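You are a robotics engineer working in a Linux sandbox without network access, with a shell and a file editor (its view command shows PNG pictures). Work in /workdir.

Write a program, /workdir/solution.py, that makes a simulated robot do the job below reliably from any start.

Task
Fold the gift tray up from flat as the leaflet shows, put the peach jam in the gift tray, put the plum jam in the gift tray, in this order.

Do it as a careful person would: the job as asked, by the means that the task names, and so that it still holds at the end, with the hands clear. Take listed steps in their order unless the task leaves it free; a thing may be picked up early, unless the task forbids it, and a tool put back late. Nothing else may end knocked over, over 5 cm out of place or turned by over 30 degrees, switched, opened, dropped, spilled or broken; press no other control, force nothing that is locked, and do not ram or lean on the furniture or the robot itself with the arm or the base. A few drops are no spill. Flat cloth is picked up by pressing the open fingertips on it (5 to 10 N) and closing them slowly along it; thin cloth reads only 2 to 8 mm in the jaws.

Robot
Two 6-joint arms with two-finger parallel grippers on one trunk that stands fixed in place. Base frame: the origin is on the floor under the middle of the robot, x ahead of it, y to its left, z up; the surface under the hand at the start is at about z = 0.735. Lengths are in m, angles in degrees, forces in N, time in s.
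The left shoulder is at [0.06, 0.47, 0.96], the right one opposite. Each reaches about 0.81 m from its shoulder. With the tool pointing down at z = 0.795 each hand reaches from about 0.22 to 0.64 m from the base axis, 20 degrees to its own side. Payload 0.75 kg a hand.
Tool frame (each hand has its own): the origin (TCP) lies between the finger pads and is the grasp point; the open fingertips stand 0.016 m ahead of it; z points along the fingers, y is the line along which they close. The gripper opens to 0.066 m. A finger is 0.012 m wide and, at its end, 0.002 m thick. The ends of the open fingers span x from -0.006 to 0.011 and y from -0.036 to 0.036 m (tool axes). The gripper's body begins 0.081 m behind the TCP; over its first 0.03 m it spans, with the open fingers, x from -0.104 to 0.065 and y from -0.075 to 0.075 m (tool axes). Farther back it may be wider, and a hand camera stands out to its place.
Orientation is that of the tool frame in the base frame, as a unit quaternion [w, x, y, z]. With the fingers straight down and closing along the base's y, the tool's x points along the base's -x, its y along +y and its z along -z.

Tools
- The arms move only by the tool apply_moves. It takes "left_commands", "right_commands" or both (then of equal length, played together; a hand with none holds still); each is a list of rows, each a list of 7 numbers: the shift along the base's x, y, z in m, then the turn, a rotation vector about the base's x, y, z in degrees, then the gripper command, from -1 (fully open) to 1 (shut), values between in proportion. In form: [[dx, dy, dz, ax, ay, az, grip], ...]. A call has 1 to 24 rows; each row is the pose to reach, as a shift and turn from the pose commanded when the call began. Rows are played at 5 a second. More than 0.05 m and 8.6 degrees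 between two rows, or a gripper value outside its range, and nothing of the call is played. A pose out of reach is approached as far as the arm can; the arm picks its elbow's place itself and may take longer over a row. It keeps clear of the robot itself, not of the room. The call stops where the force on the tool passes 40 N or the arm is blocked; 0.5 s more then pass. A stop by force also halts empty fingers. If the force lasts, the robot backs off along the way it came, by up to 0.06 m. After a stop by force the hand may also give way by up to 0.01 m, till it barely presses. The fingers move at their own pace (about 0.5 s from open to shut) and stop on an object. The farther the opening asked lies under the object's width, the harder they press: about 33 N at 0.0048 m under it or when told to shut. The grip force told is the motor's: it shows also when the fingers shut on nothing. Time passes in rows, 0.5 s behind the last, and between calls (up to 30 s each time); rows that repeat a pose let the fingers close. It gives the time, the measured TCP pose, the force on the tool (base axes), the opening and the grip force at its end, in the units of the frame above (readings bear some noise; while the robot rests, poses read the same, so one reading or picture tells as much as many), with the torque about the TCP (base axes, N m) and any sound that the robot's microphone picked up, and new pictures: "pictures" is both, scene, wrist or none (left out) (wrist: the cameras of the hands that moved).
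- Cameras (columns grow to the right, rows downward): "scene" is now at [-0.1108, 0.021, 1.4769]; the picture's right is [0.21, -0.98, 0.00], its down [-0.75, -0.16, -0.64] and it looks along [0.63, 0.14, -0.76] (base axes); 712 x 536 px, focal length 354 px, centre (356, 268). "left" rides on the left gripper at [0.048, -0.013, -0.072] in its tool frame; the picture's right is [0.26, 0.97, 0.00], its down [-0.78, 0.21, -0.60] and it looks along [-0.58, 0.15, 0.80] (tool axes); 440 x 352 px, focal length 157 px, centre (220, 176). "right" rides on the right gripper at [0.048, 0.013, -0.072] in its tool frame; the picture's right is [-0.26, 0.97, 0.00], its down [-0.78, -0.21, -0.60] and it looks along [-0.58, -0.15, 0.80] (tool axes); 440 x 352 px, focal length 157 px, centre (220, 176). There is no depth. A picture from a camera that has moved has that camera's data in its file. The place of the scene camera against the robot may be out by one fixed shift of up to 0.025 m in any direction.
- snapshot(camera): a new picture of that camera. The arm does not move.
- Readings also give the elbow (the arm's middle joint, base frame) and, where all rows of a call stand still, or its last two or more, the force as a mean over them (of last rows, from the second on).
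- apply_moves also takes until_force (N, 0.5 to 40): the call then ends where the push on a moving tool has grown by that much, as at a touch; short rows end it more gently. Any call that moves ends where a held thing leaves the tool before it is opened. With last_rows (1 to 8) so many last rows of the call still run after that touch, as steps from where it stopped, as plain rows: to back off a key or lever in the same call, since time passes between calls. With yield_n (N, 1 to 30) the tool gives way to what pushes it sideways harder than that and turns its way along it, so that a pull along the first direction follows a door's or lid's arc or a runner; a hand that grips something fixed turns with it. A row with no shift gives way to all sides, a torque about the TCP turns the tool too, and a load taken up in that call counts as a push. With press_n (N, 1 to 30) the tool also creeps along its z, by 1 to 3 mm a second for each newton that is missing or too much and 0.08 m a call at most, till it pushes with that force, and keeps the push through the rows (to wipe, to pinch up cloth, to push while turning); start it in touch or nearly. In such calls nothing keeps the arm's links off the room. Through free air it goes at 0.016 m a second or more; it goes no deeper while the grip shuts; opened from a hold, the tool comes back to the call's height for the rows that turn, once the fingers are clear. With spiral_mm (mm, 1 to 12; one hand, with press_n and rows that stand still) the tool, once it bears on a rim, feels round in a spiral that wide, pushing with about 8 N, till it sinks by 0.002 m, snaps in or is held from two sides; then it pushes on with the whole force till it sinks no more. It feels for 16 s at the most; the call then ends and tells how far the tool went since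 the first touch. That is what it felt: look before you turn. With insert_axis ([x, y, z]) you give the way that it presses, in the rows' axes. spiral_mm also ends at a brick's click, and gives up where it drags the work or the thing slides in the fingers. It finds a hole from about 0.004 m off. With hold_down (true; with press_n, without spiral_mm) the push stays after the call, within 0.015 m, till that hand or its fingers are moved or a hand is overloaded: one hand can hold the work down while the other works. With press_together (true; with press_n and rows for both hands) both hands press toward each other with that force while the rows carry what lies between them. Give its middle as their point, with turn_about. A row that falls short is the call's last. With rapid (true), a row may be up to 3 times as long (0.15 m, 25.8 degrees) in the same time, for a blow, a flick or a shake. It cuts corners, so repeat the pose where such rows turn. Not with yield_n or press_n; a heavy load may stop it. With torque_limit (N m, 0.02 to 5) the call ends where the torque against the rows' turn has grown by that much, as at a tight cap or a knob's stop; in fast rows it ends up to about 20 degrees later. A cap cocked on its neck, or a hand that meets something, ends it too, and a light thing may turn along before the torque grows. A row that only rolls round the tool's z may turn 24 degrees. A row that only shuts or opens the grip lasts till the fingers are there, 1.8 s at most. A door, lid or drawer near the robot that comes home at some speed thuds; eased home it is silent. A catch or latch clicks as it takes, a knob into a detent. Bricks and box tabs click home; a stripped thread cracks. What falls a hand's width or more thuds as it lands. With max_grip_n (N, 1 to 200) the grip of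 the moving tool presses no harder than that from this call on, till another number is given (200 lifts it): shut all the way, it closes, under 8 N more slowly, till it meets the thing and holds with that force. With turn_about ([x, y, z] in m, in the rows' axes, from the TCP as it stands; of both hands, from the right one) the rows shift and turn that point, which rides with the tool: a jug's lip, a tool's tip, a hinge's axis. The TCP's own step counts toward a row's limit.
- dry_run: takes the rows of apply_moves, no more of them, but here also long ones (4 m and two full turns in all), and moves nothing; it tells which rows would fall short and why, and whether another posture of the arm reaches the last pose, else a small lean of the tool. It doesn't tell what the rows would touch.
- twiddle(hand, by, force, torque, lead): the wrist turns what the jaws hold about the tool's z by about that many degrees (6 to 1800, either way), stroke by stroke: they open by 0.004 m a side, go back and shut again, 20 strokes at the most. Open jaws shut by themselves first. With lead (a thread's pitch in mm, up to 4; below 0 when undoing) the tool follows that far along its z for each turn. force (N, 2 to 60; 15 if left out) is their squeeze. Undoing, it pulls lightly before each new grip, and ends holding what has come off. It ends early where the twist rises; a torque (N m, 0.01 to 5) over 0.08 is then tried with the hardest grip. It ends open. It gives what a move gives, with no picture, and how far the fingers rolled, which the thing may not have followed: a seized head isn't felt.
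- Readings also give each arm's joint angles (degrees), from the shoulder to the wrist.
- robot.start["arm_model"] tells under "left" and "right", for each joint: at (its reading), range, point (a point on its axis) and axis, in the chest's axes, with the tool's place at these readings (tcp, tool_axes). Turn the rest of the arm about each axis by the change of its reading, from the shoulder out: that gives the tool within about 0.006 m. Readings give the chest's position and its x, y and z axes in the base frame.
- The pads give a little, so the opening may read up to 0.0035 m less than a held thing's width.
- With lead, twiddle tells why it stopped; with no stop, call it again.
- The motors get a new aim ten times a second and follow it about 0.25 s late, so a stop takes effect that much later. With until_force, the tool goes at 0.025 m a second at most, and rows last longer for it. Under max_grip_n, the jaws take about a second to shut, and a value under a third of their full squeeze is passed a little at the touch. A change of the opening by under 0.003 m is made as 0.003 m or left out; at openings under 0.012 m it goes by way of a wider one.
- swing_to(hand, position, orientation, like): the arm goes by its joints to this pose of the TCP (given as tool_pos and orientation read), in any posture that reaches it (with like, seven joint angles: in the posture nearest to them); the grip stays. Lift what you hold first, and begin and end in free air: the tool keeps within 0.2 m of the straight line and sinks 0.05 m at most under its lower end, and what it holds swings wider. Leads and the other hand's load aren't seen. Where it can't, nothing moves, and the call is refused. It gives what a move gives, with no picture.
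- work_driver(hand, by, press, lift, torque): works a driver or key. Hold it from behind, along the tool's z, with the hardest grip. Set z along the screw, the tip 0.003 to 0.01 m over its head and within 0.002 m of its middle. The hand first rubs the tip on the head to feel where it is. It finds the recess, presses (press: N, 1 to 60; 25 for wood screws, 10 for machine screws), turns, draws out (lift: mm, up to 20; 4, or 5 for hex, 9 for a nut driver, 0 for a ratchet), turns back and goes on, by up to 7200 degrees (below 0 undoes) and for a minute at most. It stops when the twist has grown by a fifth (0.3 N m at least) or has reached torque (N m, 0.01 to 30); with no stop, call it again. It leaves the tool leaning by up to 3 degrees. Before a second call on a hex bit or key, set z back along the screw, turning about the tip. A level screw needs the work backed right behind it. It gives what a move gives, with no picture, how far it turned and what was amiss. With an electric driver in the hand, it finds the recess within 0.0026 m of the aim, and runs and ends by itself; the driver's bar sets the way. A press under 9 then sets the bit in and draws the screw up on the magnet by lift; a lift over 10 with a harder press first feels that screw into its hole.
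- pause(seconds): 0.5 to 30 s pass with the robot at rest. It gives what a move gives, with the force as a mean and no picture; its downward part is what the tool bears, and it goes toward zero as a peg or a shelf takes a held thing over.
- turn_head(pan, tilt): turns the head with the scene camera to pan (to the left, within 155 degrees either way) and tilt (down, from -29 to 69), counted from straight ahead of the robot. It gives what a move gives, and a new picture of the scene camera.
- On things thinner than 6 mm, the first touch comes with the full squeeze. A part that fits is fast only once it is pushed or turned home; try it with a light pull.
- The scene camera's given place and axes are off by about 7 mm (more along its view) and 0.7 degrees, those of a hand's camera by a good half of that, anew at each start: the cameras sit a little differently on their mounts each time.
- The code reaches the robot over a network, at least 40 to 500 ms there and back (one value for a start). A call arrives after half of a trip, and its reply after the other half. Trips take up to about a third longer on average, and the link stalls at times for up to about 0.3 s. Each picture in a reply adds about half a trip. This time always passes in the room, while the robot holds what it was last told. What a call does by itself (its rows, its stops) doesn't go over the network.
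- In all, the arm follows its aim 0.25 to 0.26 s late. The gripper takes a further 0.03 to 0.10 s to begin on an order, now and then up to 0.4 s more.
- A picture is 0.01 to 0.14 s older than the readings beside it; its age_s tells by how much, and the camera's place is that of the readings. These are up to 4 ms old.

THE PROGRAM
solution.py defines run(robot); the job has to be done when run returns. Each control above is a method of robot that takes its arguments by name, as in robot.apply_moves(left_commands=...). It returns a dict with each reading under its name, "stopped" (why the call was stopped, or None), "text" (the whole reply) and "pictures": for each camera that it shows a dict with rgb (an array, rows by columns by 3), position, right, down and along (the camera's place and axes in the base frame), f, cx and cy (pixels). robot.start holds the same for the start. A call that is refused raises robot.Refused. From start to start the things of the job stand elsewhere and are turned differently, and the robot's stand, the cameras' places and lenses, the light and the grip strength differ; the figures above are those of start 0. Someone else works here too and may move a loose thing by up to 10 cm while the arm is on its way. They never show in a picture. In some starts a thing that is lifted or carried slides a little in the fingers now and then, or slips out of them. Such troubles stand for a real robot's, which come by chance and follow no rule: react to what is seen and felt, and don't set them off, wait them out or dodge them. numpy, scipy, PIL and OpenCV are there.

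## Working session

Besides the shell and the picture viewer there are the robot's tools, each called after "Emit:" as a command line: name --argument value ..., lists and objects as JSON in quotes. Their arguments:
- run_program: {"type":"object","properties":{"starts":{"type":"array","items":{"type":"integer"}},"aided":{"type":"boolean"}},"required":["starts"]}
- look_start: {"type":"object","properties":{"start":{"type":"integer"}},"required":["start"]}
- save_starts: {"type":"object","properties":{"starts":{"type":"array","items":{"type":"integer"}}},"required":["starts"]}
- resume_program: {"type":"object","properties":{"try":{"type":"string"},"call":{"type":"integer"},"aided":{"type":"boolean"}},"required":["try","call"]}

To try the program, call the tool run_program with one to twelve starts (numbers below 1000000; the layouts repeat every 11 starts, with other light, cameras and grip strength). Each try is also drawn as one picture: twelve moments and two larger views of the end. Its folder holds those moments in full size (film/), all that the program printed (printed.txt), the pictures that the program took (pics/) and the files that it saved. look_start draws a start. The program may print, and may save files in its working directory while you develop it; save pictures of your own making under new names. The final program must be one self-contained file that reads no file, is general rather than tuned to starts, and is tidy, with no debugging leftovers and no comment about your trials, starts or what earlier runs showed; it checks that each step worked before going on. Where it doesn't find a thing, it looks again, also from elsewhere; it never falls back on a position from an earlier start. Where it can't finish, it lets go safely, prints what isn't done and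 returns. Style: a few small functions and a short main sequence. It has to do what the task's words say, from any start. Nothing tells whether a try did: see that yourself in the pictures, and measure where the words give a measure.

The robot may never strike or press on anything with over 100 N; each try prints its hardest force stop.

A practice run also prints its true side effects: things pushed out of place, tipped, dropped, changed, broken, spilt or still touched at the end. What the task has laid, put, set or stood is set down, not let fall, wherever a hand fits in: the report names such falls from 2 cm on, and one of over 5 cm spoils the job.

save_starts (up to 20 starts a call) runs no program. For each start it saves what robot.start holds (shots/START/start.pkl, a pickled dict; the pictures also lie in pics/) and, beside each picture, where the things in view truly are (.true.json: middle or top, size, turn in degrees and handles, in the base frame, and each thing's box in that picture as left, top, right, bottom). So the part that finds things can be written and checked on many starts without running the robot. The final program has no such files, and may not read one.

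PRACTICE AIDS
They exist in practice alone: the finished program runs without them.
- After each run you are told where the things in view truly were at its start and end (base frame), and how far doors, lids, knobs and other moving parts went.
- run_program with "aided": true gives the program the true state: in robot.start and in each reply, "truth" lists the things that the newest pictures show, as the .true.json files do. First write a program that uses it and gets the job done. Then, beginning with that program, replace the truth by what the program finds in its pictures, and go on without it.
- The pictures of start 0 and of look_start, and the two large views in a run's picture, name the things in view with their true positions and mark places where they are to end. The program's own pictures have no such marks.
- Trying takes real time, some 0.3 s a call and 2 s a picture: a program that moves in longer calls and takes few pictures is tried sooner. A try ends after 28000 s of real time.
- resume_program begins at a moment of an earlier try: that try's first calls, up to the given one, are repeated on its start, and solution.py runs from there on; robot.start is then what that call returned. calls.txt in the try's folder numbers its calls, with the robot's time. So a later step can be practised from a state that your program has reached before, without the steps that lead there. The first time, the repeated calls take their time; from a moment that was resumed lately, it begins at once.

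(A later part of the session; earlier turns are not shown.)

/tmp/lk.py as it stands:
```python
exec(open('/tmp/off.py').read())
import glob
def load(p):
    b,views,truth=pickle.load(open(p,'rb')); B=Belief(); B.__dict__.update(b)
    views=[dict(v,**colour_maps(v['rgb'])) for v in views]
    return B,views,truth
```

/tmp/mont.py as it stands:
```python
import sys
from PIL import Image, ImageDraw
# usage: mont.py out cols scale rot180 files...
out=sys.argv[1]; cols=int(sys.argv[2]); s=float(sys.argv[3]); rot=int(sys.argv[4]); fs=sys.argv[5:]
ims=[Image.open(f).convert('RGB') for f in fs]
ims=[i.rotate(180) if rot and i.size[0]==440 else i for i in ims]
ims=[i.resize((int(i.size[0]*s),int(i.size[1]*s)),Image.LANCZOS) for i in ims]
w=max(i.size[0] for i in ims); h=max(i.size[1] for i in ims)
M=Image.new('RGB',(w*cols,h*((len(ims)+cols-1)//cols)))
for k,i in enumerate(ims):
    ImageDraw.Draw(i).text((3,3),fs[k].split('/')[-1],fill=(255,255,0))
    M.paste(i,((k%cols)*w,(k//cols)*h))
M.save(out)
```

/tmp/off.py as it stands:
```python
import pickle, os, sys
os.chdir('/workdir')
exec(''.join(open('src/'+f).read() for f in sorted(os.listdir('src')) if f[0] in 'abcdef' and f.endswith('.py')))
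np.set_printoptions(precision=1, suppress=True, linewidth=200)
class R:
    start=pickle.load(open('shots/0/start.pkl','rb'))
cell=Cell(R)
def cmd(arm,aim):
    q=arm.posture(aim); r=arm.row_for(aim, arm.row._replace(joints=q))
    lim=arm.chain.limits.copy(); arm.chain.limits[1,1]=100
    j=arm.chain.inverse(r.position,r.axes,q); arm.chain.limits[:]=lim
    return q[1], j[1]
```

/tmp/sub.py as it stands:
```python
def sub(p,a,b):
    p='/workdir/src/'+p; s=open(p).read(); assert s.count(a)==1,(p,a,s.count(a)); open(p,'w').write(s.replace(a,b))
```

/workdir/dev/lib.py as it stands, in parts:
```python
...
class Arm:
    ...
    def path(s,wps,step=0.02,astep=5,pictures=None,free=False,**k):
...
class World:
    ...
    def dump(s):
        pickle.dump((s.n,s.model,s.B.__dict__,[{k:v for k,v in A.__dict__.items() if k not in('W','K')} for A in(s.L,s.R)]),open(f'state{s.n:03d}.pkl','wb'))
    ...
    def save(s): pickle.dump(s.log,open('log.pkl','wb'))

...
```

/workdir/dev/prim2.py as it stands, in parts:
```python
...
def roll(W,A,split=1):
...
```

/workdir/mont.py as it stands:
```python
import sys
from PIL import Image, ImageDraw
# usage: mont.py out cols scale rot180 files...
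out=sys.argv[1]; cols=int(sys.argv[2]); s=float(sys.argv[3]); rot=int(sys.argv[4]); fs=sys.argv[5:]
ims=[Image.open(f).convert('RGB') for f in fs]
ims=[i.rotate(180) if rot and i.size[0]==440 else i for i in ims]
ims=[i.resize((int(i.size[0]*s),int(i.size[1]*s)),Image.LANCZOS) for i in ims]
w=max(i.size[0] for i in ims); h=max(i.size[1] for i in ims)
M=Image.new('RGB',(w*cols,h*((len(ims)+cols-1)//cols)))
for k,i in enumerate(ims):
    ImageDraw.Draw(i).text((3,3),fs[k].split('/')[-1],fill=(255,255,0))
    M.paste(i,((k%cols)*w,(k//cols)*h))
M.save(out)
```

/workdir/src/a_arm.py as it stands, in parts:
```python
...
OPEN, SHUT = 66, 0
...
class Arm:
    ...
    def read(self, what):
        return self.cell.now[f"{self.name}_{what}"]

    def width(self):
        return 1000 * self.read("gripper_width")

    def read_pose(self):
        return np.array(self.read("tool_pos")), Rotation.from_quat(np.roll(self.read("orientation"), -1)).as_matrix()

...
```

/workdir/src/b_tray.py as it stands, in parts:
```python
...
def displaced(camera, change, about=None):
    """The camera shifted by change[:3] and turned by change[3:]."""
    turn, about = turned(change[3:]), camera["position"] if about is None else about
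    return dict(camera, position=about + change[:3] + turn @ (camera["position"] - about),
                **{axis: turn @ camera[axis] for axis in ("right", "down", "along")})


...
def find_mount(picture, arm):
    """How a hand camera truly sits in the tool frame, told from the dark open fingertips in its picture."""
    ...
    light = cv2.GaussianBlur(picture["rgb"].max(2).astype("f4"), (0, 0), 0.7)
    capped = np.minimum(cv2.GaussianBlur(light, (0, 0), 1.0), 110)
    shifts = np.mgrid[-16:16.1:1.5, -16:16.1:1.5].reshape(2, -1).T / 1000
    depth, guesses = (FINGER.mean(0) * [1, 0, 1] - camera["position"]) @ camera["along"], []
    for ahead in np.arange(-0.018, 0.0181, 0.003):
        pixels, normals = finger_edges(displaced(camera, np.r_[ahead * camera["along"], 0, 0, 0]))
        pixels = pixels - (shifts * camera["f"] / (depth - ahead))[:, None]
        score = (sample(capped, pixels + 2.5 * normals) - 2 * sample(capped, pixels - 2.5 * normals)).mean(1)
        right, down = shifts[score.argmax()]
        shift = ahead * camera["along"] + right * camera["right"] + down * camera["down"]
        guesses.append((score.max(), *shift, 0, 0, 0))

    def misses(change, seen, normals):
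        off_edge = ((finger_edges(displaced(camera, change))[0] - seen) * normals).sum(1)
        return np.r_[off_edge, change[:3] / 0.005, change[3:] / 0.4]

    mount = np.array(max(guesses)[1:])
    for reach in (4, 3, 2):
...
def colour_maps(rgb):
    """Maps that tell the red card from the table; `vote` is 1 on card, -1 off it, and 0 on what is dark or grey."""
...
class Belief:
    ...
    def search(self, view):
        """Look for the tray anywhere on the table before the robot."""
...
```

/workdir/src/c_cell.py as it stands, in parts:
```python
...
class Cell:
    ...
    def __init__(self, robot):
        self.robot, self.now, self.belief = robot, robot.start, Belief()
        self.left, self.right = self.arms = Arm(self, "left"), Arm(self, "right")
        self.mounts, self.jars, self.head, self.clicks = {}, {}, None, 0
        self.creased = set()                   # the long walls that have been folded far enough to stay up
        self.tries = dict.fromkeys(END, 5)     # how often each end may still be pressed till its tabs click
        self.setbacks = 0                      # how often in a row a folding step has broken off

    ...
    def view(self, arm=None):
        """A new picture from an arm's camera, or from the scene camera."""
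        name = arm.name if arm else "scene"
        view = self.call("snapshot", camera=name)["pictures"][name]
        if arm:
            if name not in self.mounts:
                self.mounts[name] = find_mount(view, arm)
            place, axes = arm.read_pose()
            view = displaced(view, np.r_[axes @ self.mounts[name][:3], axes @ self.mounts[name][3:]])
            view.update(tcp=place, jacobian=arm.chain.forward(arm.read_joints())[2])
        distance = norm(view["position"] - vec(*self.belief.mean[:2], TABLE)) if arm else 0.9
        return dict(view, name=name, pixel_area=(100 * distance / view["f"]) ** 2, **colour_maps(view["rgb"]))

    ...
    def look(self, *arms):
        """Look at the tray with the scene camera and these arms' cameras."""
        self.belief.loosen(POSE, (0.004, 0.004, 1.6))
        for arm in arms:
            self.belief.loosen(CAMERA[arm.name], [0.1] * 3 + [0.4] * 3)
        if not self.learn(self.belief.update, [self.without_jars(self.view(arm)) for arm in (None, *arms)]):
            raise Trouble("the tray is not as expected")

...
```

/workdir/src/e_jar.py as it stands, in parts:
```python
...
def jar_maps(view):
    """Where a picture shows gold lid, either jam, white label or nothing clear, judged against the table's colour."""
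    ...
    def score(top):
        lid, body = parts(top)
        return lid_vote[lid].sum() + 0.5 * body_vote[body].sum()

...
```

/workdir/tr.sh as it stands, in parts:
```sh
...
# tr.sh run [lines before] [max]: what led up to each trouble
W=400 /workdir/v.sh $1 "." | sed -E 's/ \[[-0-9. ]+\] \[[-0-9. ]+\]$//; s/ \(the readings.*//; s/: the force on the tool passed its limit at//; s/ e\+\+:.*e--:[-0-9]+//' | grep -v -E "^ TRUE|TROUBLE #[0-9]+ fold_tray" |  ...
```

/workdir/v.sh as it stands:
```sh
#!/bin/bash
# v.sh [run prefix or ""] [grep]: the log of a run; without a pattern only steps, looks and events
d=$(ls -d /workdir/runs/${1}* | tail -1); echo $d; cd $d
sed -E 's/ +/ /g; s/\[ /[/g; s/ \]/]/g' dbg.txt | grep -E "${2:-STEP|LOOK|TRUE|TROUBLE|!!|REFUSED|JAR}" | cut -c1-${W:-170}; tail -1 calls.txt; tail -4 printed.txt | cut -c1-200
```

Emit:
run_program --starts '[379327,941233]' --aided true

```text
start 379327: the program ran to its end; ended at 584 s after 274 calls; force stops 12, the hardest at 40 N; side effects: none; picture: runs/108_start379327/film.png
truly, at the start (base frame, m): gift tray middle [0.482, -0.06, 0.736], turned -79.0 degrees; peach jam middle [0.546, 0.294, 0.782], turned 128.0 degrees; gift tray inside top [0.486, -0.059, 0.738], turned -79.0 degrees; plum jam middle [0.451, 0.239, 0.782], turned 108.0 degrees; gift tray front wall middle [0.401, -0.076, 0.736], turned to -0.0 degrees (shut 90.0, open 0.0); gift tray right front ear middle [0.424, -0.188, 0.736], turned to -0.0 degrees (shut 90.0, open 0.0); gift tray left front ear middle [0.38, 0.037, 0.736], turned to -0.0 degrees (shut 90.0, open 0.0); gift tray right outer wall middle [0.505, -0.178, 0.736], turned to 0.0 degrees (shut 90.0, open 0.0); gift tray left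 outer wall middle [0.459, 0.058, 0.736], turned to 0.0 degrees (shut 90.0, open 0.0); gift tray right wall top middle [0.511, -0.207, 0.736], turned to -0.0 degrees (shut 90.0, open 0.0); gift tray left wall top middle [0.453, 0.087, 0.736], turned to -0.0 degrees (shut 90.0, open 0.0); gift tray right inner wall middle [0.517, -0.236, 0.736], turned to -0.0 degrees (shut 90.0, open 0.0); gift tray back wall middle [0.564, -0.044, 0.736], turned to -0.0 degrees (shut 90.0, open 0.0); gift tray left inner wall middle [0.448, 0.116, 0.736], turned to -0.0 degrees (shut 90.0, open 0.0); gift tray right back ear middle [0.584, -0.157, 0.736], turned to -0.0 degrees (shut 90.0, open 0.0); gift tray left back ear middle [0.54, 0.068, 0.736], turned to 0.0 degrees (shut 90.0, open 0.0)
truly, at the end (base frame, m): gift tray middle [0.412, -0.037, 0.736], turned 1.0 degrees; peach jam middle [0.546, 0.294, 0.782], turned 128.0 degrees; gift tray inside top [0.412, -0.033, 0.738], turned 1.0 degrees; plum jam middle [0.451, 0.239, 0.782], turned 108.0 degrees; small jam board middle [0.499, 0.266, 0.741], turned 120.0 degrees; gift tray front wall middle [0.413, -0.12, 0.737], turned to 0.2 degrees (shut 90.0, open 0.0); gift tray left front ear middle [0.298, -0.12, 0.737], turned to 0.2 degrees (shut 90.0, open 0.0); gift tray right front ear middle [0.528, -0.118, 0.737], turned to 0.2 degrees (shut 90.0, open 0.0); gift tray back wall middle [0.411, 0.046, 0.737], turned to 0.5 degrees (shut 90.0, open 0.0)
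truly, parts that move: gift tray front wall turns from 90 (shut) to 0 (open) degrees: -0 at the start, -0 to 0.2 on the way, 0.2 at the end; gift tray right front ear turns from 90 (shut) to 0 (open) degrees: -0 at the start, -0 to 0.2 on the way, 0.2 at the end; gift tray left front ear turns from 90 (shut) to 0 (open) degrees: -0 at the start, -0 to 0.2 on the way, 0.2 at the end; gift tray right outer wall turns from 90 (shut) to 0 (open) degrees: 0 at the start, 0 to 0.4 on the way, 0.1 at the end; gift tray left outer wall turns from 90 (shut) to 0 (open) degrees: 0 at the start, 0 to 0.7 on the way, 0 at the end; gift tray right wall top turns from 90 (shut) to 0 (open) degrees: -0 at the start, -0 to 0.3 on the way, 0.3 at the end; gift tray left wall top turns from 90 (shut) to 0 (open) degrees: -0 at the start, -0.1 to -0 on the way, 0 at the end; gift tray right inner wall turns from 90 (shut) to 0 (open) degrees: -0 at the start, -0 to 0.1 on the way, 0.1 at the end
Beginning anew: stopped in row 6 (left hand): the force on the tool passed its limit at 40 N (the readings are from after the stop); the commanded pose is now the measured one
Beginning anew: the hand that held the tray down has backed off
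Beginning anew: the hand that held the tray down has backed off
Beginning anew: the hand that held the tray down has backed off
Beginning anew: stopped in row 6 (left hand): the force on the tool passed its limit at 40 N (the readings are from after the stop); the commanded pose is now the measured one
Beginning anew: stopped in row 6 (left hand): the force on the tool passed its limit at 40 N (the readings are from after the stop); the commanded pose is now the measured one
Beginning anew: stopped in row 6 (left hand): the force on the tool passed its limit at 40 N (the readings are from after the stop); the commanded pose is now the measured one
Beginning anew: stopped in row 6 (left hand): the force on the tool passed its limit at 40 N (the readings are from after the stop); the commanded pose is now the measured one
Beginning anew: stopped in row 6 (left hand): the force on the tool passed its limit at 40 N (the readings are from after the stop); the commanded pose is now the measured one
Beginning anew: stopped in row 6 (left hand): the force on the tool passed its limit at 40 N (the readings are from after the stop); the commanded pose is now the measured one
Beginning anew: stopped in row 6 (left hand): the force on the tool passed its limit at 40 N (the readings are from after the stop); the commanded pose is now the measured one
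Beginning anew: stopped in row 6 (left hand): the force on the tool passed its limit at 40 N (the readings are from after the stop); the commanded pose is now the measured one
Beginning anew: stopped in row 6 (left hand): the force on the tool passed its limit at 40 N (the readings are from after the stop); the commanded pose is now the measured one
Beginning anew: stopped in row 6 (left hand): the force on the tool passed its limit at 40 N (the readings are from after the stop); the commanded pose is now the measured one
Beginning anew: stopped in row 6 (left hand): the force on the tool passed its limit at 40 N (the readings are from after the stop); the commanded pose is now the measured one
Not done: fold the gift tray; put the peach jam in the tray; put the plum jam in the tray

start 941233: the program ran to its end; ended at 592 s after 340 calls; force stops 0; side effects: none; picture: runs/108_start941233/film.png
truly, at the start (base frame, m): gift tray middle [0.42, -0.04, 0.736], turned 162.0 degrees; peach jam middle [0.447, 0.326, 0.782], turned -121.0 degrees; gift tray inside top [0.419, -0.044, 0.738], turned 162.0 degrees; plum jam middle [0.532, 0.256, 0.782], turned -141.0 degrees; gift tray right back ear middle [0.286, -0.082, 0.736], turned to -0.0 degrees (shut 90.0, open 0.0); gift tray back wall middle [0.394, -0.119, 0.736], turned to -0.0 degrees (shut 90.0, open 0.0); gift tray right outer wall middle [0.306, -0.003, 0.736], turned to 0.0 degrees (shut 90.0, open 0.0); gift tray right wall top middle [0.278, 0.007, 0.736], turned to -0.0 degrees (shut 90.0, open 0.0); gift tray right inner wall middle [0.25, 0.016, 0.736], turned to -0.0 degrees (shut 90.0, open 0.0); gift tray right front ear middle [0.337, 0.073, 0.736], turned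 to -0.0 degrees (shut 90.0, open 0.0); gift tray front wall middle [0.447, 0.039, 0.736], turned to -0.0 degrees (shut 90.0, open 0.0); small jam board middle [0.49, 0.291, 0.741], turned -129.0 degrees; gift tray left back ear middle [0.503, -0.154, 0.736], turned to 0.0 degrees (shut 90.0, open 0.0); gift tray left outer wall middle [0.534, -0.078, 0.736], turned to 0.0 degrees (shut 90.0, open 0.0); gift tray left wall top middle [0.562, -0.088, 0.736], turned to -0.0 degrees (shut 90.0, open 0.0); gift tray left front ear middle [0.555, 0.001, 0.736], turned to -0.0 degrees (shut 90.0, open 0.0)
truly, at the end (base frame, m): gift tray middle [0.348, -0.045, 0.736], turned 91.0 degrees; peach jam middle [0.447, 0.326, 0.782], turned -121.0 degrees; gift tray inside top [0.344, -0.045, 0.738], turned 91.0 degrees; plum jam middle [0.532, 0.256, 0.782], turned -141.0 degrees; small jam board middle [0.49, 0.291, 0.741], turned -129.0 degrees; gift tray left wall top middle [0.349, -0.135, 0.79], turned to 88.6 degrees (shut 90.0, open 0.0); gift tray left outer wall middle [0.349, -0.138, 0.763], turned to 89.5 degrees (shut 90.0, open 0.0); gift tray left inner wall middle [0.349, -0.131, 0.764], turned to 90.6 degrees (shut 90.0, open 0.0); gift tray right wall top middle [0.347, 0.045, 0.79], turned to 87.7 degrees (shut 90.0, open 0.0); gift tray right outer wall middle [0.347, 0.049, 0.763], turned to 89.5 degrees (shut 90.0, open 0.0); gift tray right inner wall middle [0.347, 0.042, 0.764], turned to 91.5 degrees (shut 90.0, open 0.0); gift tray front wall middle [0.405, -0.044, 0.763], turned to 89.4 degrees (shut 90.0, open 0.0); gift tray back wall middle [0.292, -0.045, 0.763], turned to 90.3 degrees (shut 90.0, open 0.0)
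truly, parts that move: gift tray right back ear turns from 90 (shut) to 0 (open) degrees: -0 at the start, -55.2 to 141.6 on the way, 89.5 at the end; gift tray back wall turns from 90 (shut) to 0 (open) degrees: -0 at the start, -0 to 153.8 on the way, 90.3 at the end; gift tray right outer wall turns from 90 (shut) to 0 (open) degrees: 0 at the start, 0 to 90.5 on the way, 89.5 at the end; gift tray right wall top turns from 90 (shut) to 0 (open) degrees: -0 at the start, -0.1 to 99.2 on the way, 87.7 at the end; gift tray right inner wall turns from 90 (shut) to 0 (open) degrees: -0 at the start, -0 to 109.7 on the way, 91.5 at the end; gift tray right front ear turns from 90 (shut) to 0 (open) degrees: -0 at the start, -50.4 to 146.6 on the way, 89.5 at the end; gift tray front wall turns from 90 (shut) to 0 (open) degrees: -0 at the start, -0 to 152.4 on the way, 89.4 at the end; gift tray left back ear turns from 90 (shut) to 0 (open) degrees: 0 at the start, -55.2 to 138.1 on the way, 89.5 at the end
Beginning anew: the tray has changed
Beginning anew: the peach jam is gone
Beginning anew: the peach jam is gone
Beginning anew: the peach jam is gone
Beginning anew: the peach jam is gone
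Beginning anew: the peach jam is gone
Beginning anew: the peach jam is gone
Beginning anew: the peach jam is gone
Beginning anew: the peach jam is gone
Beginning anew: the peach jam is gone
Beginning anew: the peach jam is gone
Beginning anew: the peach jam is gone
Beginning anew: the peach jam is gone
Beginning anew: the peach jam is gone
Beginning anew: the peach jam is gone
Beginning anew: the peach jam is gone
Not done: put the peach jam in the tray; put the plum jam in the tray
```

```bash
cd /workdir; W=200 ./v.sh 108_start379327 "." | sed -E 's/ \(the readings.*//; s/\|.*//' | sed -n 18,100p | cut -c1-150
```

```text
STEP #16 fold_wall right
 #17 r approach [149 -12 125] d [-1 -4 6] F6 w0.0 
 #19 r approach [-15 -96 81] d [0 1 1] F4 w59.8 
 #20 l approach [-195 56 125] d [5 -1 -7] F7 w0.0 
 #22 l approach [-15 8 89] d [0 1 -1] F6 w0.0 
 LOOK #25 srl agr 0.92 0.85 (434 -86 -9) [-2.7 -0.2 6.1] [1.7 1.1 1.4]
 TRUE (433 -87 -8) 
 #26 l pin_floor [-15 8 26] d [-1 0 -1] F4 w0.0 
 #27 l pin_floor [-15 8 4] d [2 -3 9] F18 w0.0 
 #28 r pry_wall [-15 -87 31] d [0 1 -1] F4 w59.8 hold [-3 4 17] 
 #29 r pry_wall [-15 -87 16] d [0 1 -1] F4 w59.8 hold [-4 3 18] 
 #30 r pry_wall [-15 -87 8] d [-1 0 -2] F7 w59.8 hold [-3 2 17] 
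 #31 l brace [-15 8 4] d [3 -3 8] F29 w0.0 hold [1 1 5] 
 #32 l brace [-15 8 4] d [3 -4 8] F23 w0.0 hold [-1 0 8] 
 #33 r pry_wall [-15 -87 8] d [0 -6 -4] F13 w46.3 hold [-6 10 21] 
 #34 r pry_wall [-15 -87 7] d [1 -6 -3] F20 w42.9 hold [-6 10 21] 
 #35 !! stopped in row 6 (left hand): the force on the tool passed its limit at 40 N
 #35 r pry_wall [-10 -90 14] d [0 0 0] F2 w37.4 
TROUBLE #35 fold_wall stopped in row 6 (left hand): the force on the tool passed its limit at 40 N
TROUBLE #35 fold_tray stopped in row 6 (left hand): the force on the tool passed its limit at 40 N
 #36 l let_go [-14 22 90] d [5 -6 21] F7 w0.0 
 #37 r let_go [-10 -98 93] d [3 2 2] F6 w0.0 
STEP #37 fold_tray
 #38 l park [-14 22 125] d [4 -5 19] F6 w0.0 
 #40 l park [-151 489 245] d [-1 1 -3] F6 w66.0 
 #41 r park [-10 -98 125] d [3 1 4] F7 w0.0 
 #43 r park [-22 -341 245] d [0 0 1] F7 w65.5 
 LOOK #44 s agr 0.98 0.95 (443 -88 -8) w-:21 [-2.7 -0.2 6.1] [1.7 1.1 1.4]
 TRUE (441 -88 -8) 
STEP #44 shove_blank
 #45 l approach [-158 70 80] d [-1 -1 2] F4 w66.0 
 #46 r approach [158 -70 80] d [-3 -1 -3] F3 w65.5 
 LOOK #49 slr agr 0.94 0.93 (443 -88 -8) w-:-7 [-1.1 3.3 5.1] [1.4 0.9 1.4]
 TRUE (441 -88 -8) 
 #50 l shove_blank [-124 61 5] d [0 0 15] F39 w0.0 
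 #50 r shove_blank [170 -121 5] d [-1 1 1] F13 w0.0 
 #51 l shove_blank [-163 57 5] d [2 2 15] F13 w0.0 
 #51 r shove_blank [149 -43 5] d [4 -2 1] F15 w0.0 
 #52 l shove_blank [-170 63 85] d [-1 3 11] F6 w0.0 
 #52 r shove_blank [156 -49 85] d [2 -1 3] F7 w0.0 
 LOOK #55 slr agr 0.94 0.96 (429 -68 1) w-:-6 [-0.3 3.5 4.3] [1.5 0.6 1.4]
 TRUE (426 -69 1) 
STEP #55 fold_wall right
 #56 r approach [147 -41 125] d [2 -1 3] F7 w0.0 
 #58 r approach [-15 -96 81] d [1 0 1] F5 w60.1 
 #59 l approach [-179 75 125] d [-1 3 12] F6 w0.0 
 #61 l approach [-15 8 89] d [1 0 0] F6 w0.0 
 LOOK #64 srl agr 0.95 0.95 (429 -69 0) w-:-4 [-0.3 5.8 3.2] [1.7 0.8 1.1]
 TRUE (426 -69 1) 
 #65 l pin_floor [-15 8 26] d [0 -1 2] F7 w0.0 
 #66 l pin_floor [-15 8 4] d [5 -8 23] F27 w0.0 
 #67 r pry_wall [-15 -87 31] d [0 0 0] F6 w60.1 
TROUBLE #67 fold_wall the hand that held the tray down has backed off
TROUBLE #67 fold_tray the hand that held the tray down has backed off
 #68 l let_go [-17 16 104] d [-9 16 -32] F7 w0.0 
 #69 r let_go [-15 -95 111] d [2 2 3] F7 w66.0 
STEP #69 fold_tray
 #70 l park [-17 16 125] d [-9 16 -32] F6 w0.0 
 #72 l park [-65 489 245] d [1 -1 0] F7 w66.0 
 #73 r park [-15 -95 125] d [2 2 2] F6 w66.0 
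 #75 r park [-72 -351 245] d [0 0 -1] F8 w66.0 
 LOOK #76 s agr 0.97 1.00 (424 -58 1) w-:-2 [-0.3 5.8 3.2] [1.7 0.8 1.1]
 TRUE (421 -59 1) 
STEP #76 fold_wall right
 #77 r approach [-15 -96 81] d [0 0 0] F4 w60.1 
 #78 l approach [-15 8 89] d [1 0 -1] F5 w0.0 
 LOOK #81 srl agr 0.93 0.93 (424 -59 1) w-:-3 [-0.1 6.1 3.1] [1.8 0.7 0.9]
 TRUE (421 -59 1) 
 #82 l pin_floor [-15 8 26] d [-1 -1 3] F7 w0.0 
 #83 l pin_floor [-15 8 4] d [4 -7 24] F28 w0.0 
 #84 r pry_wall [-14 -86 33] d [0 0 0] F4 w60.1 
TROUBLE #84 fold_wall the hand that held the tray down has backed off
TROUBLE #84 fold_tray the hand that held the tray down has backed off
 #85 l let_go [-18 17 104] d [-8 15 -30] F9 w0.0 
 #86 r let_go [-14 -94 112] d [0 1 1] F7 w66.0 
STEP #86 fold_tray
 #87 l park [-18 17 125] d [-9 17 -33] F7 w0.0 
 #89 l park [-60 480 245] d [0 1 1] F7 w66.0 
 #90 r park [-14 -94 125] d [0 1 2] F7 w66.0 
 #92 r park [-67 -360 245] d [1 2 2] F10 w66.0 
 LOOK #93 s agr 0.97 0.94 (419 -48 0) w-:26 [-0.1 6.1 3.1] [1.8 0.7 0.9]
 TRUE (418 -48 1) 
STEP #93 fold_wall right
```

```bash
cd /workdir; P=runs/108_start379327; ls $P | grep -E "^o0[0-6]" | tr '\n' ' '; python3 mont.py /tmp/v/a.png 2 0.75 0 $P/o0{10,25,49,64}_left.jpg; W=200 ./v.sh 108_start379327 "LOOK" | head -8
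```

```text
o004_scene.jpg o009_left.jpg o009_right.jpg o009_scene.jpg o016_left.jpg o016_right.jpg o016_scene.jpg o025_left.jpg o025_right.jpg o025_scene.jpg o044_scene.jpg o049_left.jpg o049_right.jpg o049_scene.jpg o055_left.jpg o055_right.jpg o055_scene.jpg o064_left.jpg o064_right.jpg o064_scene.jpg /workdir/runs/108_start379327
 LOOK #4 s agr 0.98 1.00 (502 -56 -79) [0. 0. 0.] [0. 0. 0.]
 LOOK #9 slr agr 0.97 0.88 (483 -57 -80) [0.3 -0.7 2.] [1.4 1. 2.4]
 LOOK #16 slr agr 0.91 0.77 (434 -85 -9) [-2.1 0.7 4.8] [1.4 1.1 1.6]
 LOOK #25 srl agr 0.92 0.85 (434 -86 -9) [-2.7 -0.2 6.1] [1.7 1.1 1.4]
 LOOK #44 s agr 0.98 0.95 (443 -88 -8) w-:21 [-2.7 -0.2 6.1] [1.7 1.1 1.4]
 LOOK #49 slr agr 0.94 0.93 (443 -88 -8) w-:-7 [-1.1 3.3 5.1] [1.4 0.9 1.4]
 LOOK #55 slr agr 0.94 0.96 (429 -68 1) w-:-6 [-0.3 3.5 4.3] [1.5 0.6 1.4]Traceback (most recent call last):
  File "/workdir/mont.py", line 5, in <module>
    ims=[Image.open(f).convert('RGB') for f in fs]
         ~~~~~~~~~~^^^
    fp = builtins.open(filename, "rb")
FileNotFoundError: [Errno 2] No such file or directory: 'runs/108_start379327/o010_left.jpg'
```

View /tmp/v/a.png

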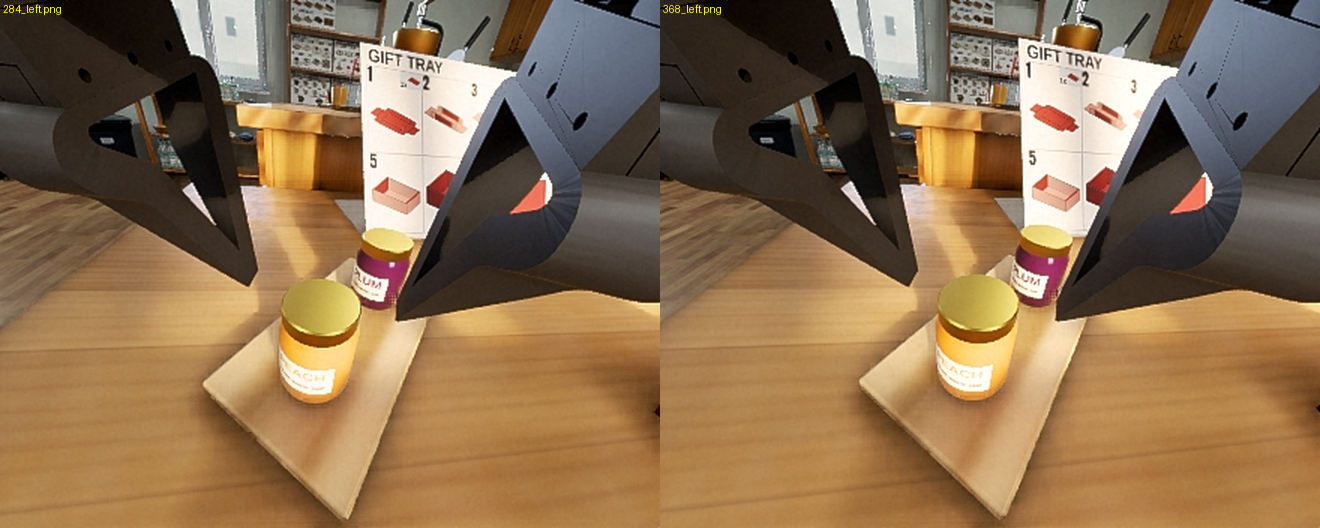

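```bash
cd /workdir; cat > /tmp/vm.py <<'E'
exec(open('/tmp/lk.py').read())
from PIL import Image
# vm.py out camera look.pkl...
tiles=[]
for p in sys.argv[3:]:
    B,views,tr=load(p); v=[v for v in views if v['name']==sys.argv[2]][0]
    o=np.array(Image.open(p.replace('look','o').replace('.pkl','_%s.jpg'%v['name'])).resize(v['rgb'].shape[1::-1],Image.LANCZOS))
    m=np.zeros_like(o)+60; m[v['vote']>0]=(255,0,0); m[v['vote']<0]=(0,200,0)
    tiles.append(np.r_[o,m])
Image.fromarray(np.concatenate(tiles,1)).save(sys.argv[1])
E
P=runs/108_start379327; python3 /tmp/vm.py /tmp/v/a.png left $P/look0{09,16,25,64}.pkl
```

```text
(no output)
```

View /tmp/v/a.png

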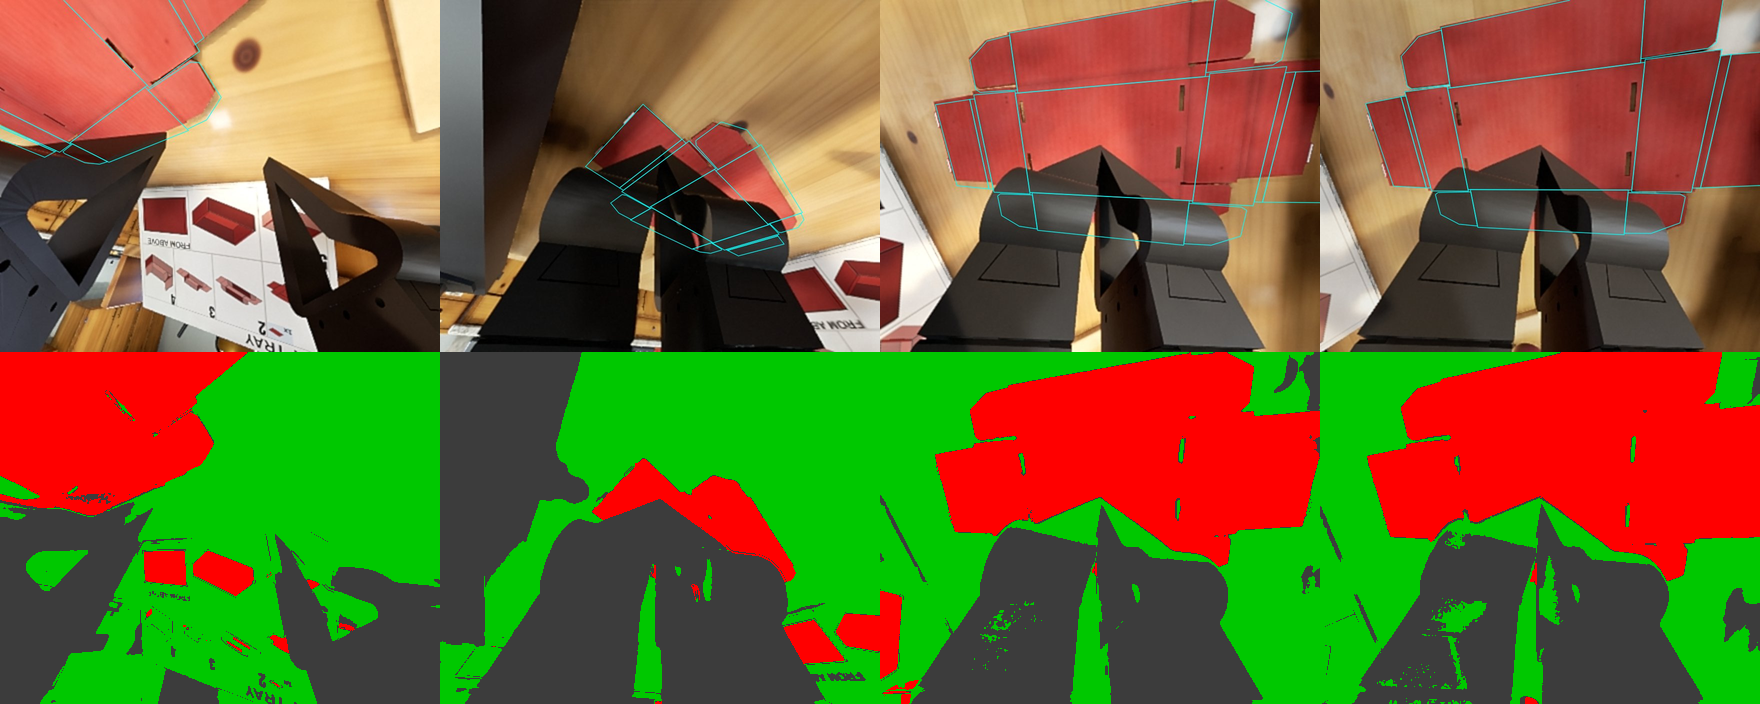

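```bash
cd /workdir; cat > /tmp/m1.py <<'E'
exec(open('/tmp/lk.py').read())
np.set_printoptions(precision=1, suppress=True, linewidth=200)
for d in sorted(glob.glob('runs/09[5]_*')+glob.glob('runs/10[58]_*')):
    f=sorted(glob.glob(d+'/state*.pkl'))[30]; m=pickle.load(open(f,'rb'))[0]['mounts']
    print(d[5:].ljust(18),*[(m[k]*np.r_[[1000]*3,1,1,1]) for k in ('left','right')])
E
python3 /tmp/m1.py; cat runs/108_start379327/pics/000_left.json; ls shots | wc -l
```

```text
095_start1203      [-3.7  5.9  1.9  0.  -0.  -0.1] [-5.5 -1.5  3.9  0.   0.  -0.1]
095_start159761    [-3.2  3.6 -3.2  0.  -0.  -0.1] [-5.2 -1.1  1.6 -0.3 -0.   0.7]
095_start33017     [-4.2  1.9  0.4  0.  -0.  -0. ] [-8.4 -3.6  9.5  0.   0.  -0.1]
095_start470228    [-5.4  1.8 -1.2  0.1 -0.  -0.1] [-1.2  0.1  1.9 -0.   0.  -0.1]
095_start6042      [-2.3 -3.4 -8.7  0.1 -0.  -0. ] [-3.  -1.3 -1.4 -0.1  0.   1. ]
095_start725904    [-4.8  3.4  1.7  0.1 -0.  -0.2] [-0.1  0.9 -0.2 -0.2 -0.   0.4]
095_start88113     [-5.9  0.8 10.7  0.1  0.  -0. ] [-3.3 -2.8  6.7 -0.1 -0.   0.1]
095_start998877    [-2.1 -1.4 -0.5  0.3 -0.  -0.5] [ 0.2 -1.3 -3.7 -0.1 -0.   0.2]
105_start134522    [-5.   2.  -2.4  0.1 -0.  -0.1] [-4.1  4.5 -3.  -0.2 -0.   0.2]
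105_start290015    [-5.4  2.1 -4.9  0.1 -0.  -0.1] [ 2.8  3.4 -4.6 -0.3  0.   0.4]
105_start41207     [-4.2  0.6 -0.4  0.2 -0.  -0.4] [ 7.7 -0.4  1.6 -0.3  0.   0.6]
105_start563391    [-0.5 -3.4 -6.8  0.  -0.   0.1] [-4.6 -1.1  1.4 -0.3  0.   0.4]
105_start7758      [-3.5  2.4  1.1  0.  -0.  -0. ] [-7.6  1.9  6.5 -0.2 -0.   0.1]
105_start812346    [ 1.7  0.3  1.7  0.2  0.  -0.2] [ 0.2  1.  -2.1 -0.2 -0.   0.3]
108_start379327    [ 4.3  2.7 23.3  0.1 -0.  -0.1] [ 2.  -1.   0.8 -0.1  0.   0.1]
108_start941233    [ 4.6 -3.6 -4.4 -0.   0.   0.2] [-3.4  1.   1.9 -0.1  0.   0.1]
{"position": [0.2664, 0.1491, 1.1232], "right": [-0.254, 0.9672, 0.0111], "down": [0.7793, 0.1978, 0.5945], "along": [0.5728, 0.1597, -0.804], "f": 156.8, "cx": 220.0, "cy": 176.0, "age_s": 0.102}60
```

```bash
cd /workdir; cat > /tmp/m2.py <<'E'
exec(open('/tmp/lk.py').read())
import json,re
from PIL import Image
np.set_printoptions(precision=4, suppress=True, linewidth=200)
def tool_cam(st,name):
    p=st['pictures'][name]; place=np.array(st[name+'_tool_pos']); axes=Rotation.from_quat(np.roll(st[name+'_orientation'],-1)).as_matrix()
    return dict(p,position=(p['position']-place)@axes,**{a:p[a]@axes for a in ('right','down','along')})
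for s in (0,1,2,200,201,233):
    st=pickle.load(open(f'shots/{s}/start.pkl','rb')); c=tool_cam(st,'left'); print(s,c['position'],c['right'],c['along'],c['f'],c['cx'],c['cy'],st['left_gripper_width'])
# collect pictures with open jaws
D={}
for d in sorted(glob.glob('runs/0[89]*')+glob.glob('runs/10*')):
    S=sorted(glob.glob(d+'/state*.pkl'))
    if len(S)<100 or not os.path.exists(d+'/state000.pkl'): continue
    start=int(re.search(r'start(\d+)',d)[1]); calls=[l.split() for l in open(d+'/calls.txt')]
    snaps=[int(c[0]) for c in calls if c[3]=='snapshot' or c[3]=='turn_head']; pics=sorted(glob.glob(d+'/pics/*.png'))[3:]
    if len(snaps)!=len(pics): print('skip',d,len(snaps),len(pics)); continue
    for name,k in ('left',0),('right',1):
        L=[(0,f'{d}/pics/000_{name}.png',66)]
        for n,p in zip(snaps,pics):
            if name in p and os.path.exists(d+'/state%03d.pkl'%(n-1)):
                L.append((n,p,pickle.load(open(d+'/state%03d.pkl'%(n-1),'rb'))[2][k]['row'][0][2]))
        D[start,name]=L
pickle.dump(D,open('/tmp/mounts.pkl','wb')); print(len(D)); print([(n,j) for n,p,j in D[41207,'left']]); print([(n,j) for n,p,j in D[41207,'right']])
E
python3 /tmp/m2.py
```

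```text
0 [ 0.0477 -0.0129 -0.072 ] [0.2558 0.9667 0.0015] [-0.5765  0.1513  0.8029] 156.8 220.0 176.0 0.066
1 [ 0.0495 -0.0131 -0.0716] [0.2552 0.9668 0.0008] [-0.5792  0.1523  0.8008] 156.8 220.0 176.0 0.066
2 [ 0.0482 -0.0116 -0.0719] [0.2553 0.9668 0.0016] [-0.5764  0.1511  0.803 ] 156.8 220.0 176.0 0.066
200 [ 0.0487 -0.014  -0.0715] [0.2573 0.9663 0.0003] [-0.577   0.1534  0.8023] 156.8 220.0 176.0 0.066
201 [ 0.0483 -0.014  -0.0717] [0.2574 0.9663 0.0025] [-0.5758  0.1512  0.8034] 156.8 220.0 176.0 0.066
233 [ 0.0477 -0.0137 -0.0715] [0.2558 0.9668 0.0013] [-0.5783  0.1519  0.8015] 156.8 220.0 176.0 0.0661
88
[(0, 66), (8, 66), (15, 0), (25, 0), (89, 60), (105, 60), (113, 60), (120, 60), (137, 40), (150, 30), (155, 0), (169, 0), (174, 66), (196, 60), (214, 40), (220, 40), (253, 34), (260, 66), (265, 0), (279, 66), (284, 0)]
[(0, 66), (9, 66), (16, 0), (24, 60), (42, 60), (59, 60), (66, 60), (73, 60), (78, 40), (85, 34), (90, 40), (125, 40), (132, 34), (136, 0), (151, 0), (156, 40), (170, 30), (175, 40), (215, 34), (219, 66), (235, 60), (254, 40)]
```

```bash
cd /workdir; cat > /tmp/m3.py <<'E'
exec(open('/tmp/lk.py').read())
from PIL import Image
from multiprocessing import Pool
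D=pickle.load(open('/tmp/mounts.pkl','rb')); st=R.start; F0=FINGER.copy()
def one(key):
    global FINGER
    arm=cell.left if key[1]=='left' else cell.right; out=[]
    for n,p,j in [x for x in D[key] if x[2]>=60][:7]:
        FINGER=F0-[0,(66-j)/2000,0]
        out.append(find_mount(dict(st['pictures'][key[1]],rgb=np.array(Image.open(p).convert('RGB'))),arm))
    return key,np.array(out)
with Pool(2) as pool: M=dict(pool.map(one,list(D)))
pickle.dump(M,open('/tmp/m3.pkl','wb'))
E=[]
for k,m in M.items():
    med=np.median(m,0); e=1000*norm((m-med)[:,:3],axis=1); E.append(np.r_[e,[np.nan]*7][:7])
    if e.max()>5: print(k,1000*med[:3],e)
E=np.array(E); print(np.nanpercentile(E,[50,80,95,100],axis=0))
A=np.array([np.median(m,0) for m in M.values()])*np.r_[[1000]*3,1,1,1]; print(A[::2].mean(0),A[1::2].mean(0),A.std(0),abs(A).max(0))
E
time python3 /tmp/m3.py
```

```text
(563391, 'left') [ 0.8 -2.4 -6.9] [ 0.2  0.  22.8 24.4  0.1 23.4  0.1]
(379327, 'left') [ 1.7  1.8 -2.4] [ 0.2 26.6  0.2  0.2  0.1  0.5  0.1]
[[ 0.1  0.1  0.2  0.1  0.2  0.3  0.2]
 [ 0.2  0.2  0.5  0.3  0.5  0.5  0.5]
 [ 0.5  0.4  0.8  0.6  0.8  0.9  0.7]
 [ 0.6 26.6 22.8 24.4  1.6 23.4  1.2]]
[-1.   0.4 -0.9  0.1 -0.  -0.2] [-1.5 -0.   1.2 -0.2  0.   0.3] [3.4 2.4 4.1 0.2 0.  0.3] [ 9.   6.2 12.5  0.4  0.   0.8]
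real	0m23.214s
user	0m43.471s
sys	0m0.712s
```

```bash
cd /workdir; cat /tmp/sub.py; cat > /tmp/e1.py <<'E'
exec(open('/tmp/sub.py').read())
sub('b_tray.py','''        right, down = shifts[score.argmax()]
''','''        score -= (np.square(shifts).sum(1) + ahead ** 2) / 0.005 ** 2
        right, down = shifts[score.argmax()]
''')
E
python3 /tmp/e1.py; time python3 /tmp/m3.py
cat > /tmp/jm.py <<'E'
exec(open('/tmp/lk.py').read())
from PIL import Image
def tile(v,box=None):
    m=jar_maps(v); o=np.zeros_like(v['rgb'])+40
    for k,c in ('unclear',(110,110,110)),('label',(255,255,255)),('peach',(255,120,0)),('plum',(170,0,200)),('lid',(0,220,0)): o[m[k]]=c
    return np.c_[v['rgb'].transpose(2,0,1),o.transpose(2,0,1)].transpose(1,2,0)
if __name__=='__main__':
    T=[]
    for p in sys.argv[1:]:
        v=pickle.load(open(p,'rb'))[0]; v=dict(v,**colour_maps(v['rgb'])); T.append(tile(v))
        print(v['rgb'][105:135:6,222],v['rgb'][150,225])
    Image.fromarray(np.concatenate(T)).save('/tmp/v/a.png')
E
ls runs/108_start941233/jar* | head -5
```

```text
def sub(p,a,b):
    p='/workdir/src/'+p; s=open(p).read(); assert s.count(a)==1,(p,a,s.count(a)); open(p,'w').write(s.replace(a,b))
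[[0.1 0.1 0.2 0.1 0.2 0.3 0.2]
 [0.2 0.2 0.5 0.2 0.5 0.5 0.5]
 [0.5 0.4 0.7 0.6 0.8 0.8 0.7]
 [0.6 0.9 1.3 1.1 1.6 1.6 1.2]]
[-1.   0.4 -0.9  0.1 -0.  -0.1] [-1.5 -0.   1.2 -0.2  0.   0.3] [3.4 2.4 4.1 0.2 0.  0.3] [ 9.   6.2 12.5  0.4  0.   0.8]
runs/108_start941233/jar251_peach.pkl
runs/108_start941233/jar251_plum.pkl
runs/108_start941233/jar254_peach.pkl
runs/108_start941233/jar257_peach.pkl
runs/108_start941233/jar257_plum.pkl
real	0m21.083s
user	0m40.026s
sys	0m0.526s
```

Emit:
save_starts --starts '[300,301,302,303,304,305,306,307,308,309,310,311,312,313,314,315,316,317,318,319]'

```text
shots/300: start.pkl, pics/000_scene.true.json, pics/000_right.true.json, pics/000_left.true.json
shots/301: start.pkl, pics/000_scene.true.json, pics/000_right.true.json, pics/000_left.true.json
shots/302: start.pkl, pics/000_scene.true.json, pics/000_right.true.json, pics/000_left.true.json
shots/303: start.pkl, pics/000_scene.true.json, pics/000_right.true.json, pics/000_left.true.json
shots/304: start.pkl, pics/000_scene.true.json, pics/000_right.true.json, pics/000_left.true.json
shots/305: start.pkl, pics/000_scene.true.json, pics/000_right.true.json, pics/000_left.true.json
shots/306: start.pkl, pics/000_scene.true.json, pics/000_right.true.json, pics/000_left.true.json
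shots/307: start.pkl, pics/000_scene.true.json, pics/000_right.true.json, pics/000_left.true.json
shots/308: start.pkl, pics/000_scene.true.json, pics/000_right.true.json, pics/000_left.true.json
shots/309: start.pkl, pics/000_scene.true.json, pics/000_right.true.json, pics/000_left.true.json
shots/310: start.pkl, pics/000_scene.true.json, pics/000_right.true.json, pics/000_left.true.json
shots/311: start.pkl, pics/000_scene.true.json, pics/000_right.true.json, pics/000_left.true.json
shots/312: start.pkl, pics/000_scene.true.json, pics/000_right.true.json, pics/000_left.true.json
shots/313: start.pkl, pics/000_scene.true.json, pics/000_right.true.json, pics/000_left.true.json
shots/314: start.pkl, pics/000_scene.true.json, pics/000_right.true.json, pics/000_left.true.json
shots/315: start.pkl, pics/000_scene.true.json, pics/000_right.true.json, pics/000_left.true.json
shots/316: start.pkl, pics/000_scene.true.json, pics/000_right.true.json, pics/000_left.true.json
shots/317: start.pkl, pics/000_scene.true.json, pics/000_right.true.json, pics/000_left.true.json
shots/318: start.pkl, pics/000_scene.true.json, pics/000_right.true.json, pics/000_left.true.json
shots/319: start.pkl, pics/000_scene.true.json, pics/000_right.true.json, pics/000_left.true.json
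```

```bash
cd /workdir; cat > /tmp/e2.py <<'E'
exec(open('/tmp/sub.py').read())
sub('c_cell.py','''        self.mounts, self.jars, self.head, self.clicks = {}, {}, None, 0
''','''        self.mounts = {arm.name: [find_mount(self.now["pictures"][arm.name], arm)] for arm in self.arms}
        self.jars, self.head, self.clicks = {}, None, 0
''')
sub('c_cell.py','''            if name not in self.mounts:
                self.mounts[name] = find_mount(view, arm)
            place, axes = arm.read_pose()
            view = displaced(view, np.r_[axes @ self.mounts[name][:3], axes @ self.mounts[name][3:]])
''','''            if arm.width() > OPEN - 1 and len(self.mounts[name]) < 2:
                self.mounts[name].append(find_mount(view, arm))
            (place, axes), mount = arm.read_pose(), min(self.mounts[name], key=lambda mount: norm(mount[:3]))
            view = displaced(view, np.r_[axes @ mount[:3], axes @ mount[3:]])
''')
E
python3 /tmp/e2.py; python3 /tmp/jm.py runs/108_start941233/jar254_peach.pkl
```

```text
[[249 240 231]
 [249 213 139]
 [251 215 142]
 [131  65   0]
 [124  74   0]] [192 168  74]
```

View /tmp/v/a.png

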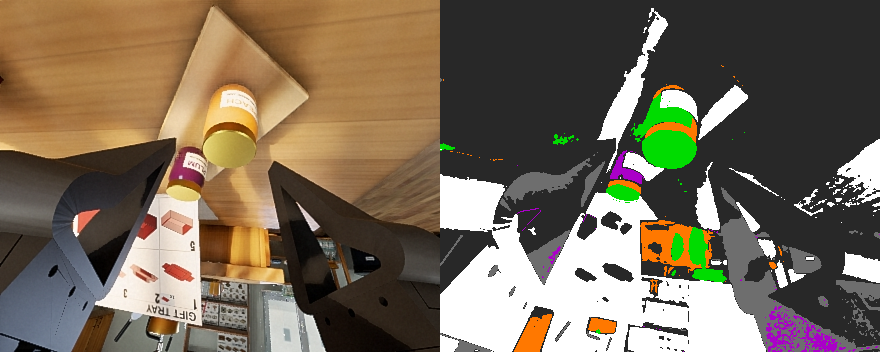

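Emit:
save_starts --starts '[320,321,322,323,324,325,326,327,328,329,330,331,332,333,334,335,336,337,338,339]'

```text
shots/320: start.pkl, pics/000_scene.true.json, pics/000_right.true.json, pics/000_left.true.json
shots/321: start.pkl, pics/000_scene.true.json, pics/000_right.true.json, pics/000_left.true.json
shots/322: start.pkl, pics/000_scene.true.json, pics/000_right.true.json, pics/000_left.true.json
shots/323: start.pkl, pics/000_scene.true.json, pics/000_right.true.json, pics/000_left.true.json
shots/324: start.pkl, pics/000_scene.true.json, pics/000_right.true.json, pics/000_left.true.json
shots/325: start.pkl, pics/000_scene.true.json, pics/000_right.true.json, pics/000_left.true.json
shots/326: start.pkl, pics/000_scene.true.json, pics/000_right.true.json, pics/000_left.true.json
shots/327: start.pkl, pics/000_scene.true.json, pics/000_right.true.json, pics/000_left.true.json
shots/328: start.pkl, pics/000_scene.true.json, pics/000_right.true.json, pics/000_left.true.json
shots/329: start.pkl, pics/000_scene.true.json, pics/000_right.true.json, pics/000_left.true.json
shots/330: start.pkl, pics/000_scene.true.json, pics/000_right.true.json, pics/000_left.true.json
shots/331: start.pkl, pics/000_scene.true.json, pics/000_right.true.json, pics/000_left.true.json
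shots/332: start.pkl, pics/000_scene.true.json, pics/000_right.true.json, pics/000_left.true.json
shots/333: start.pkl, pics/000_scene.true.json, pics/000_right.true.json, pics/000_left.true.json
shots/334: start.pkl, pics/000_scene.true.json, pics/000_right.true.json, pics/000_left.true.json
shots/335: start.pkl, pics/000_scene.true.json, pics/000_right.true.json, pics/000_left.true.json
shots/336: start.pkl, pics/000_scene.true.json, pics/000_right.true.json, pics/000_left.true.json
shots/337: start.pkl, pics/000_scene.true.json, pics/000_right.true.json, pics/000_left.true.json
shots/338: start.pkl, pics/000_scene.true.json, pics/000_right.true.json, pics/000_left.true.json
shots/339: start.pkl, pics/000_scene.true.json, pics/000_right.true.json, pics/000_left.true.json
```

Emit:
save_starts --starts '[340,341,342,343,344,345,346,347,348,349,350,351,352,353,354,355,356,357,358,359]'

```text
shots/340: start.pkl, pics/000_scene.true.json, pics/000_right.true.json, pics/000_left.true.json
shots/341: start.pkl, pics/000_scene.true.json, pics/000_right.true.json, pics/000_left.true.json
shots/342: start.pkl, pics/000_scene.true.json, pics/000_right.true.json, pics/000_left.true.json
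shots/343: start.pkl, pics/000_scene.true.json, pics/000_right.true.json, pics/000_left.true.json
shots/344: start.pkl, pics/000_scene.true.json, pics/000_right.true.json, pics/000_left.true.json
shots/345: start.pkl, pics/000_scene.true.json, pics/000_right.true.json, pics/000_left.true.json
shots/346: start.pkl, pics/000_scene.true.json, pics/000_right.true.json, pics/000_left.true.json
shots/347: start.pkl, pics/000_scene.true.json, pics/000_right.true.json, pics/000_left.true.json
shots/348: start.pkl, pics/000_scene.true.json, pics/000_right.true.json, pics/000_left.true.json
shots/349: start.pkl, pics/000_scene.true.json, pics/000_right.true.json, pics/000_left.true.json
shots/350: start.pkl, pics/000_scene.true.json, pics/000_right.true.json, pics/000_left.true.json
shots/351: start.pkl, pics/000_scene.true.json, pics/000_right.true.json, pics/000_left.true.json
shots/352: start.pkl, pics/000_scene.true.json, pics/000_right.true.json, pics/000_left.true.json
shots/353: start.pkl, pics/000_scene.true.json, pics/000_right.true.json, pics/000_left.true.json
shots/354: start.pkl, pics/000_scene.true.json, pics/000_right.true.json, pics/000_left.true.json
shots/355: start.pkl, pics/000_scene.true.json, pics/000_right.true.json, pics/000_left.true.json
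shots/356: start.pkl, pics/000_scene.true.json, pics/000_right.true.json, pics/000_left.true.json
shots/357: start.pkl, pics/000_scene.true.json, pics/000_right.true.json, pics/000_left.true.json
shots/358: start.pkl, pics/000_scene.true.json, pics/000_right.true.json, pics/000_left.true.json
shots/359: start.pkl, pics/000_scene.true.json, pics/000_right.true.json, pics/000_left.true.json
```

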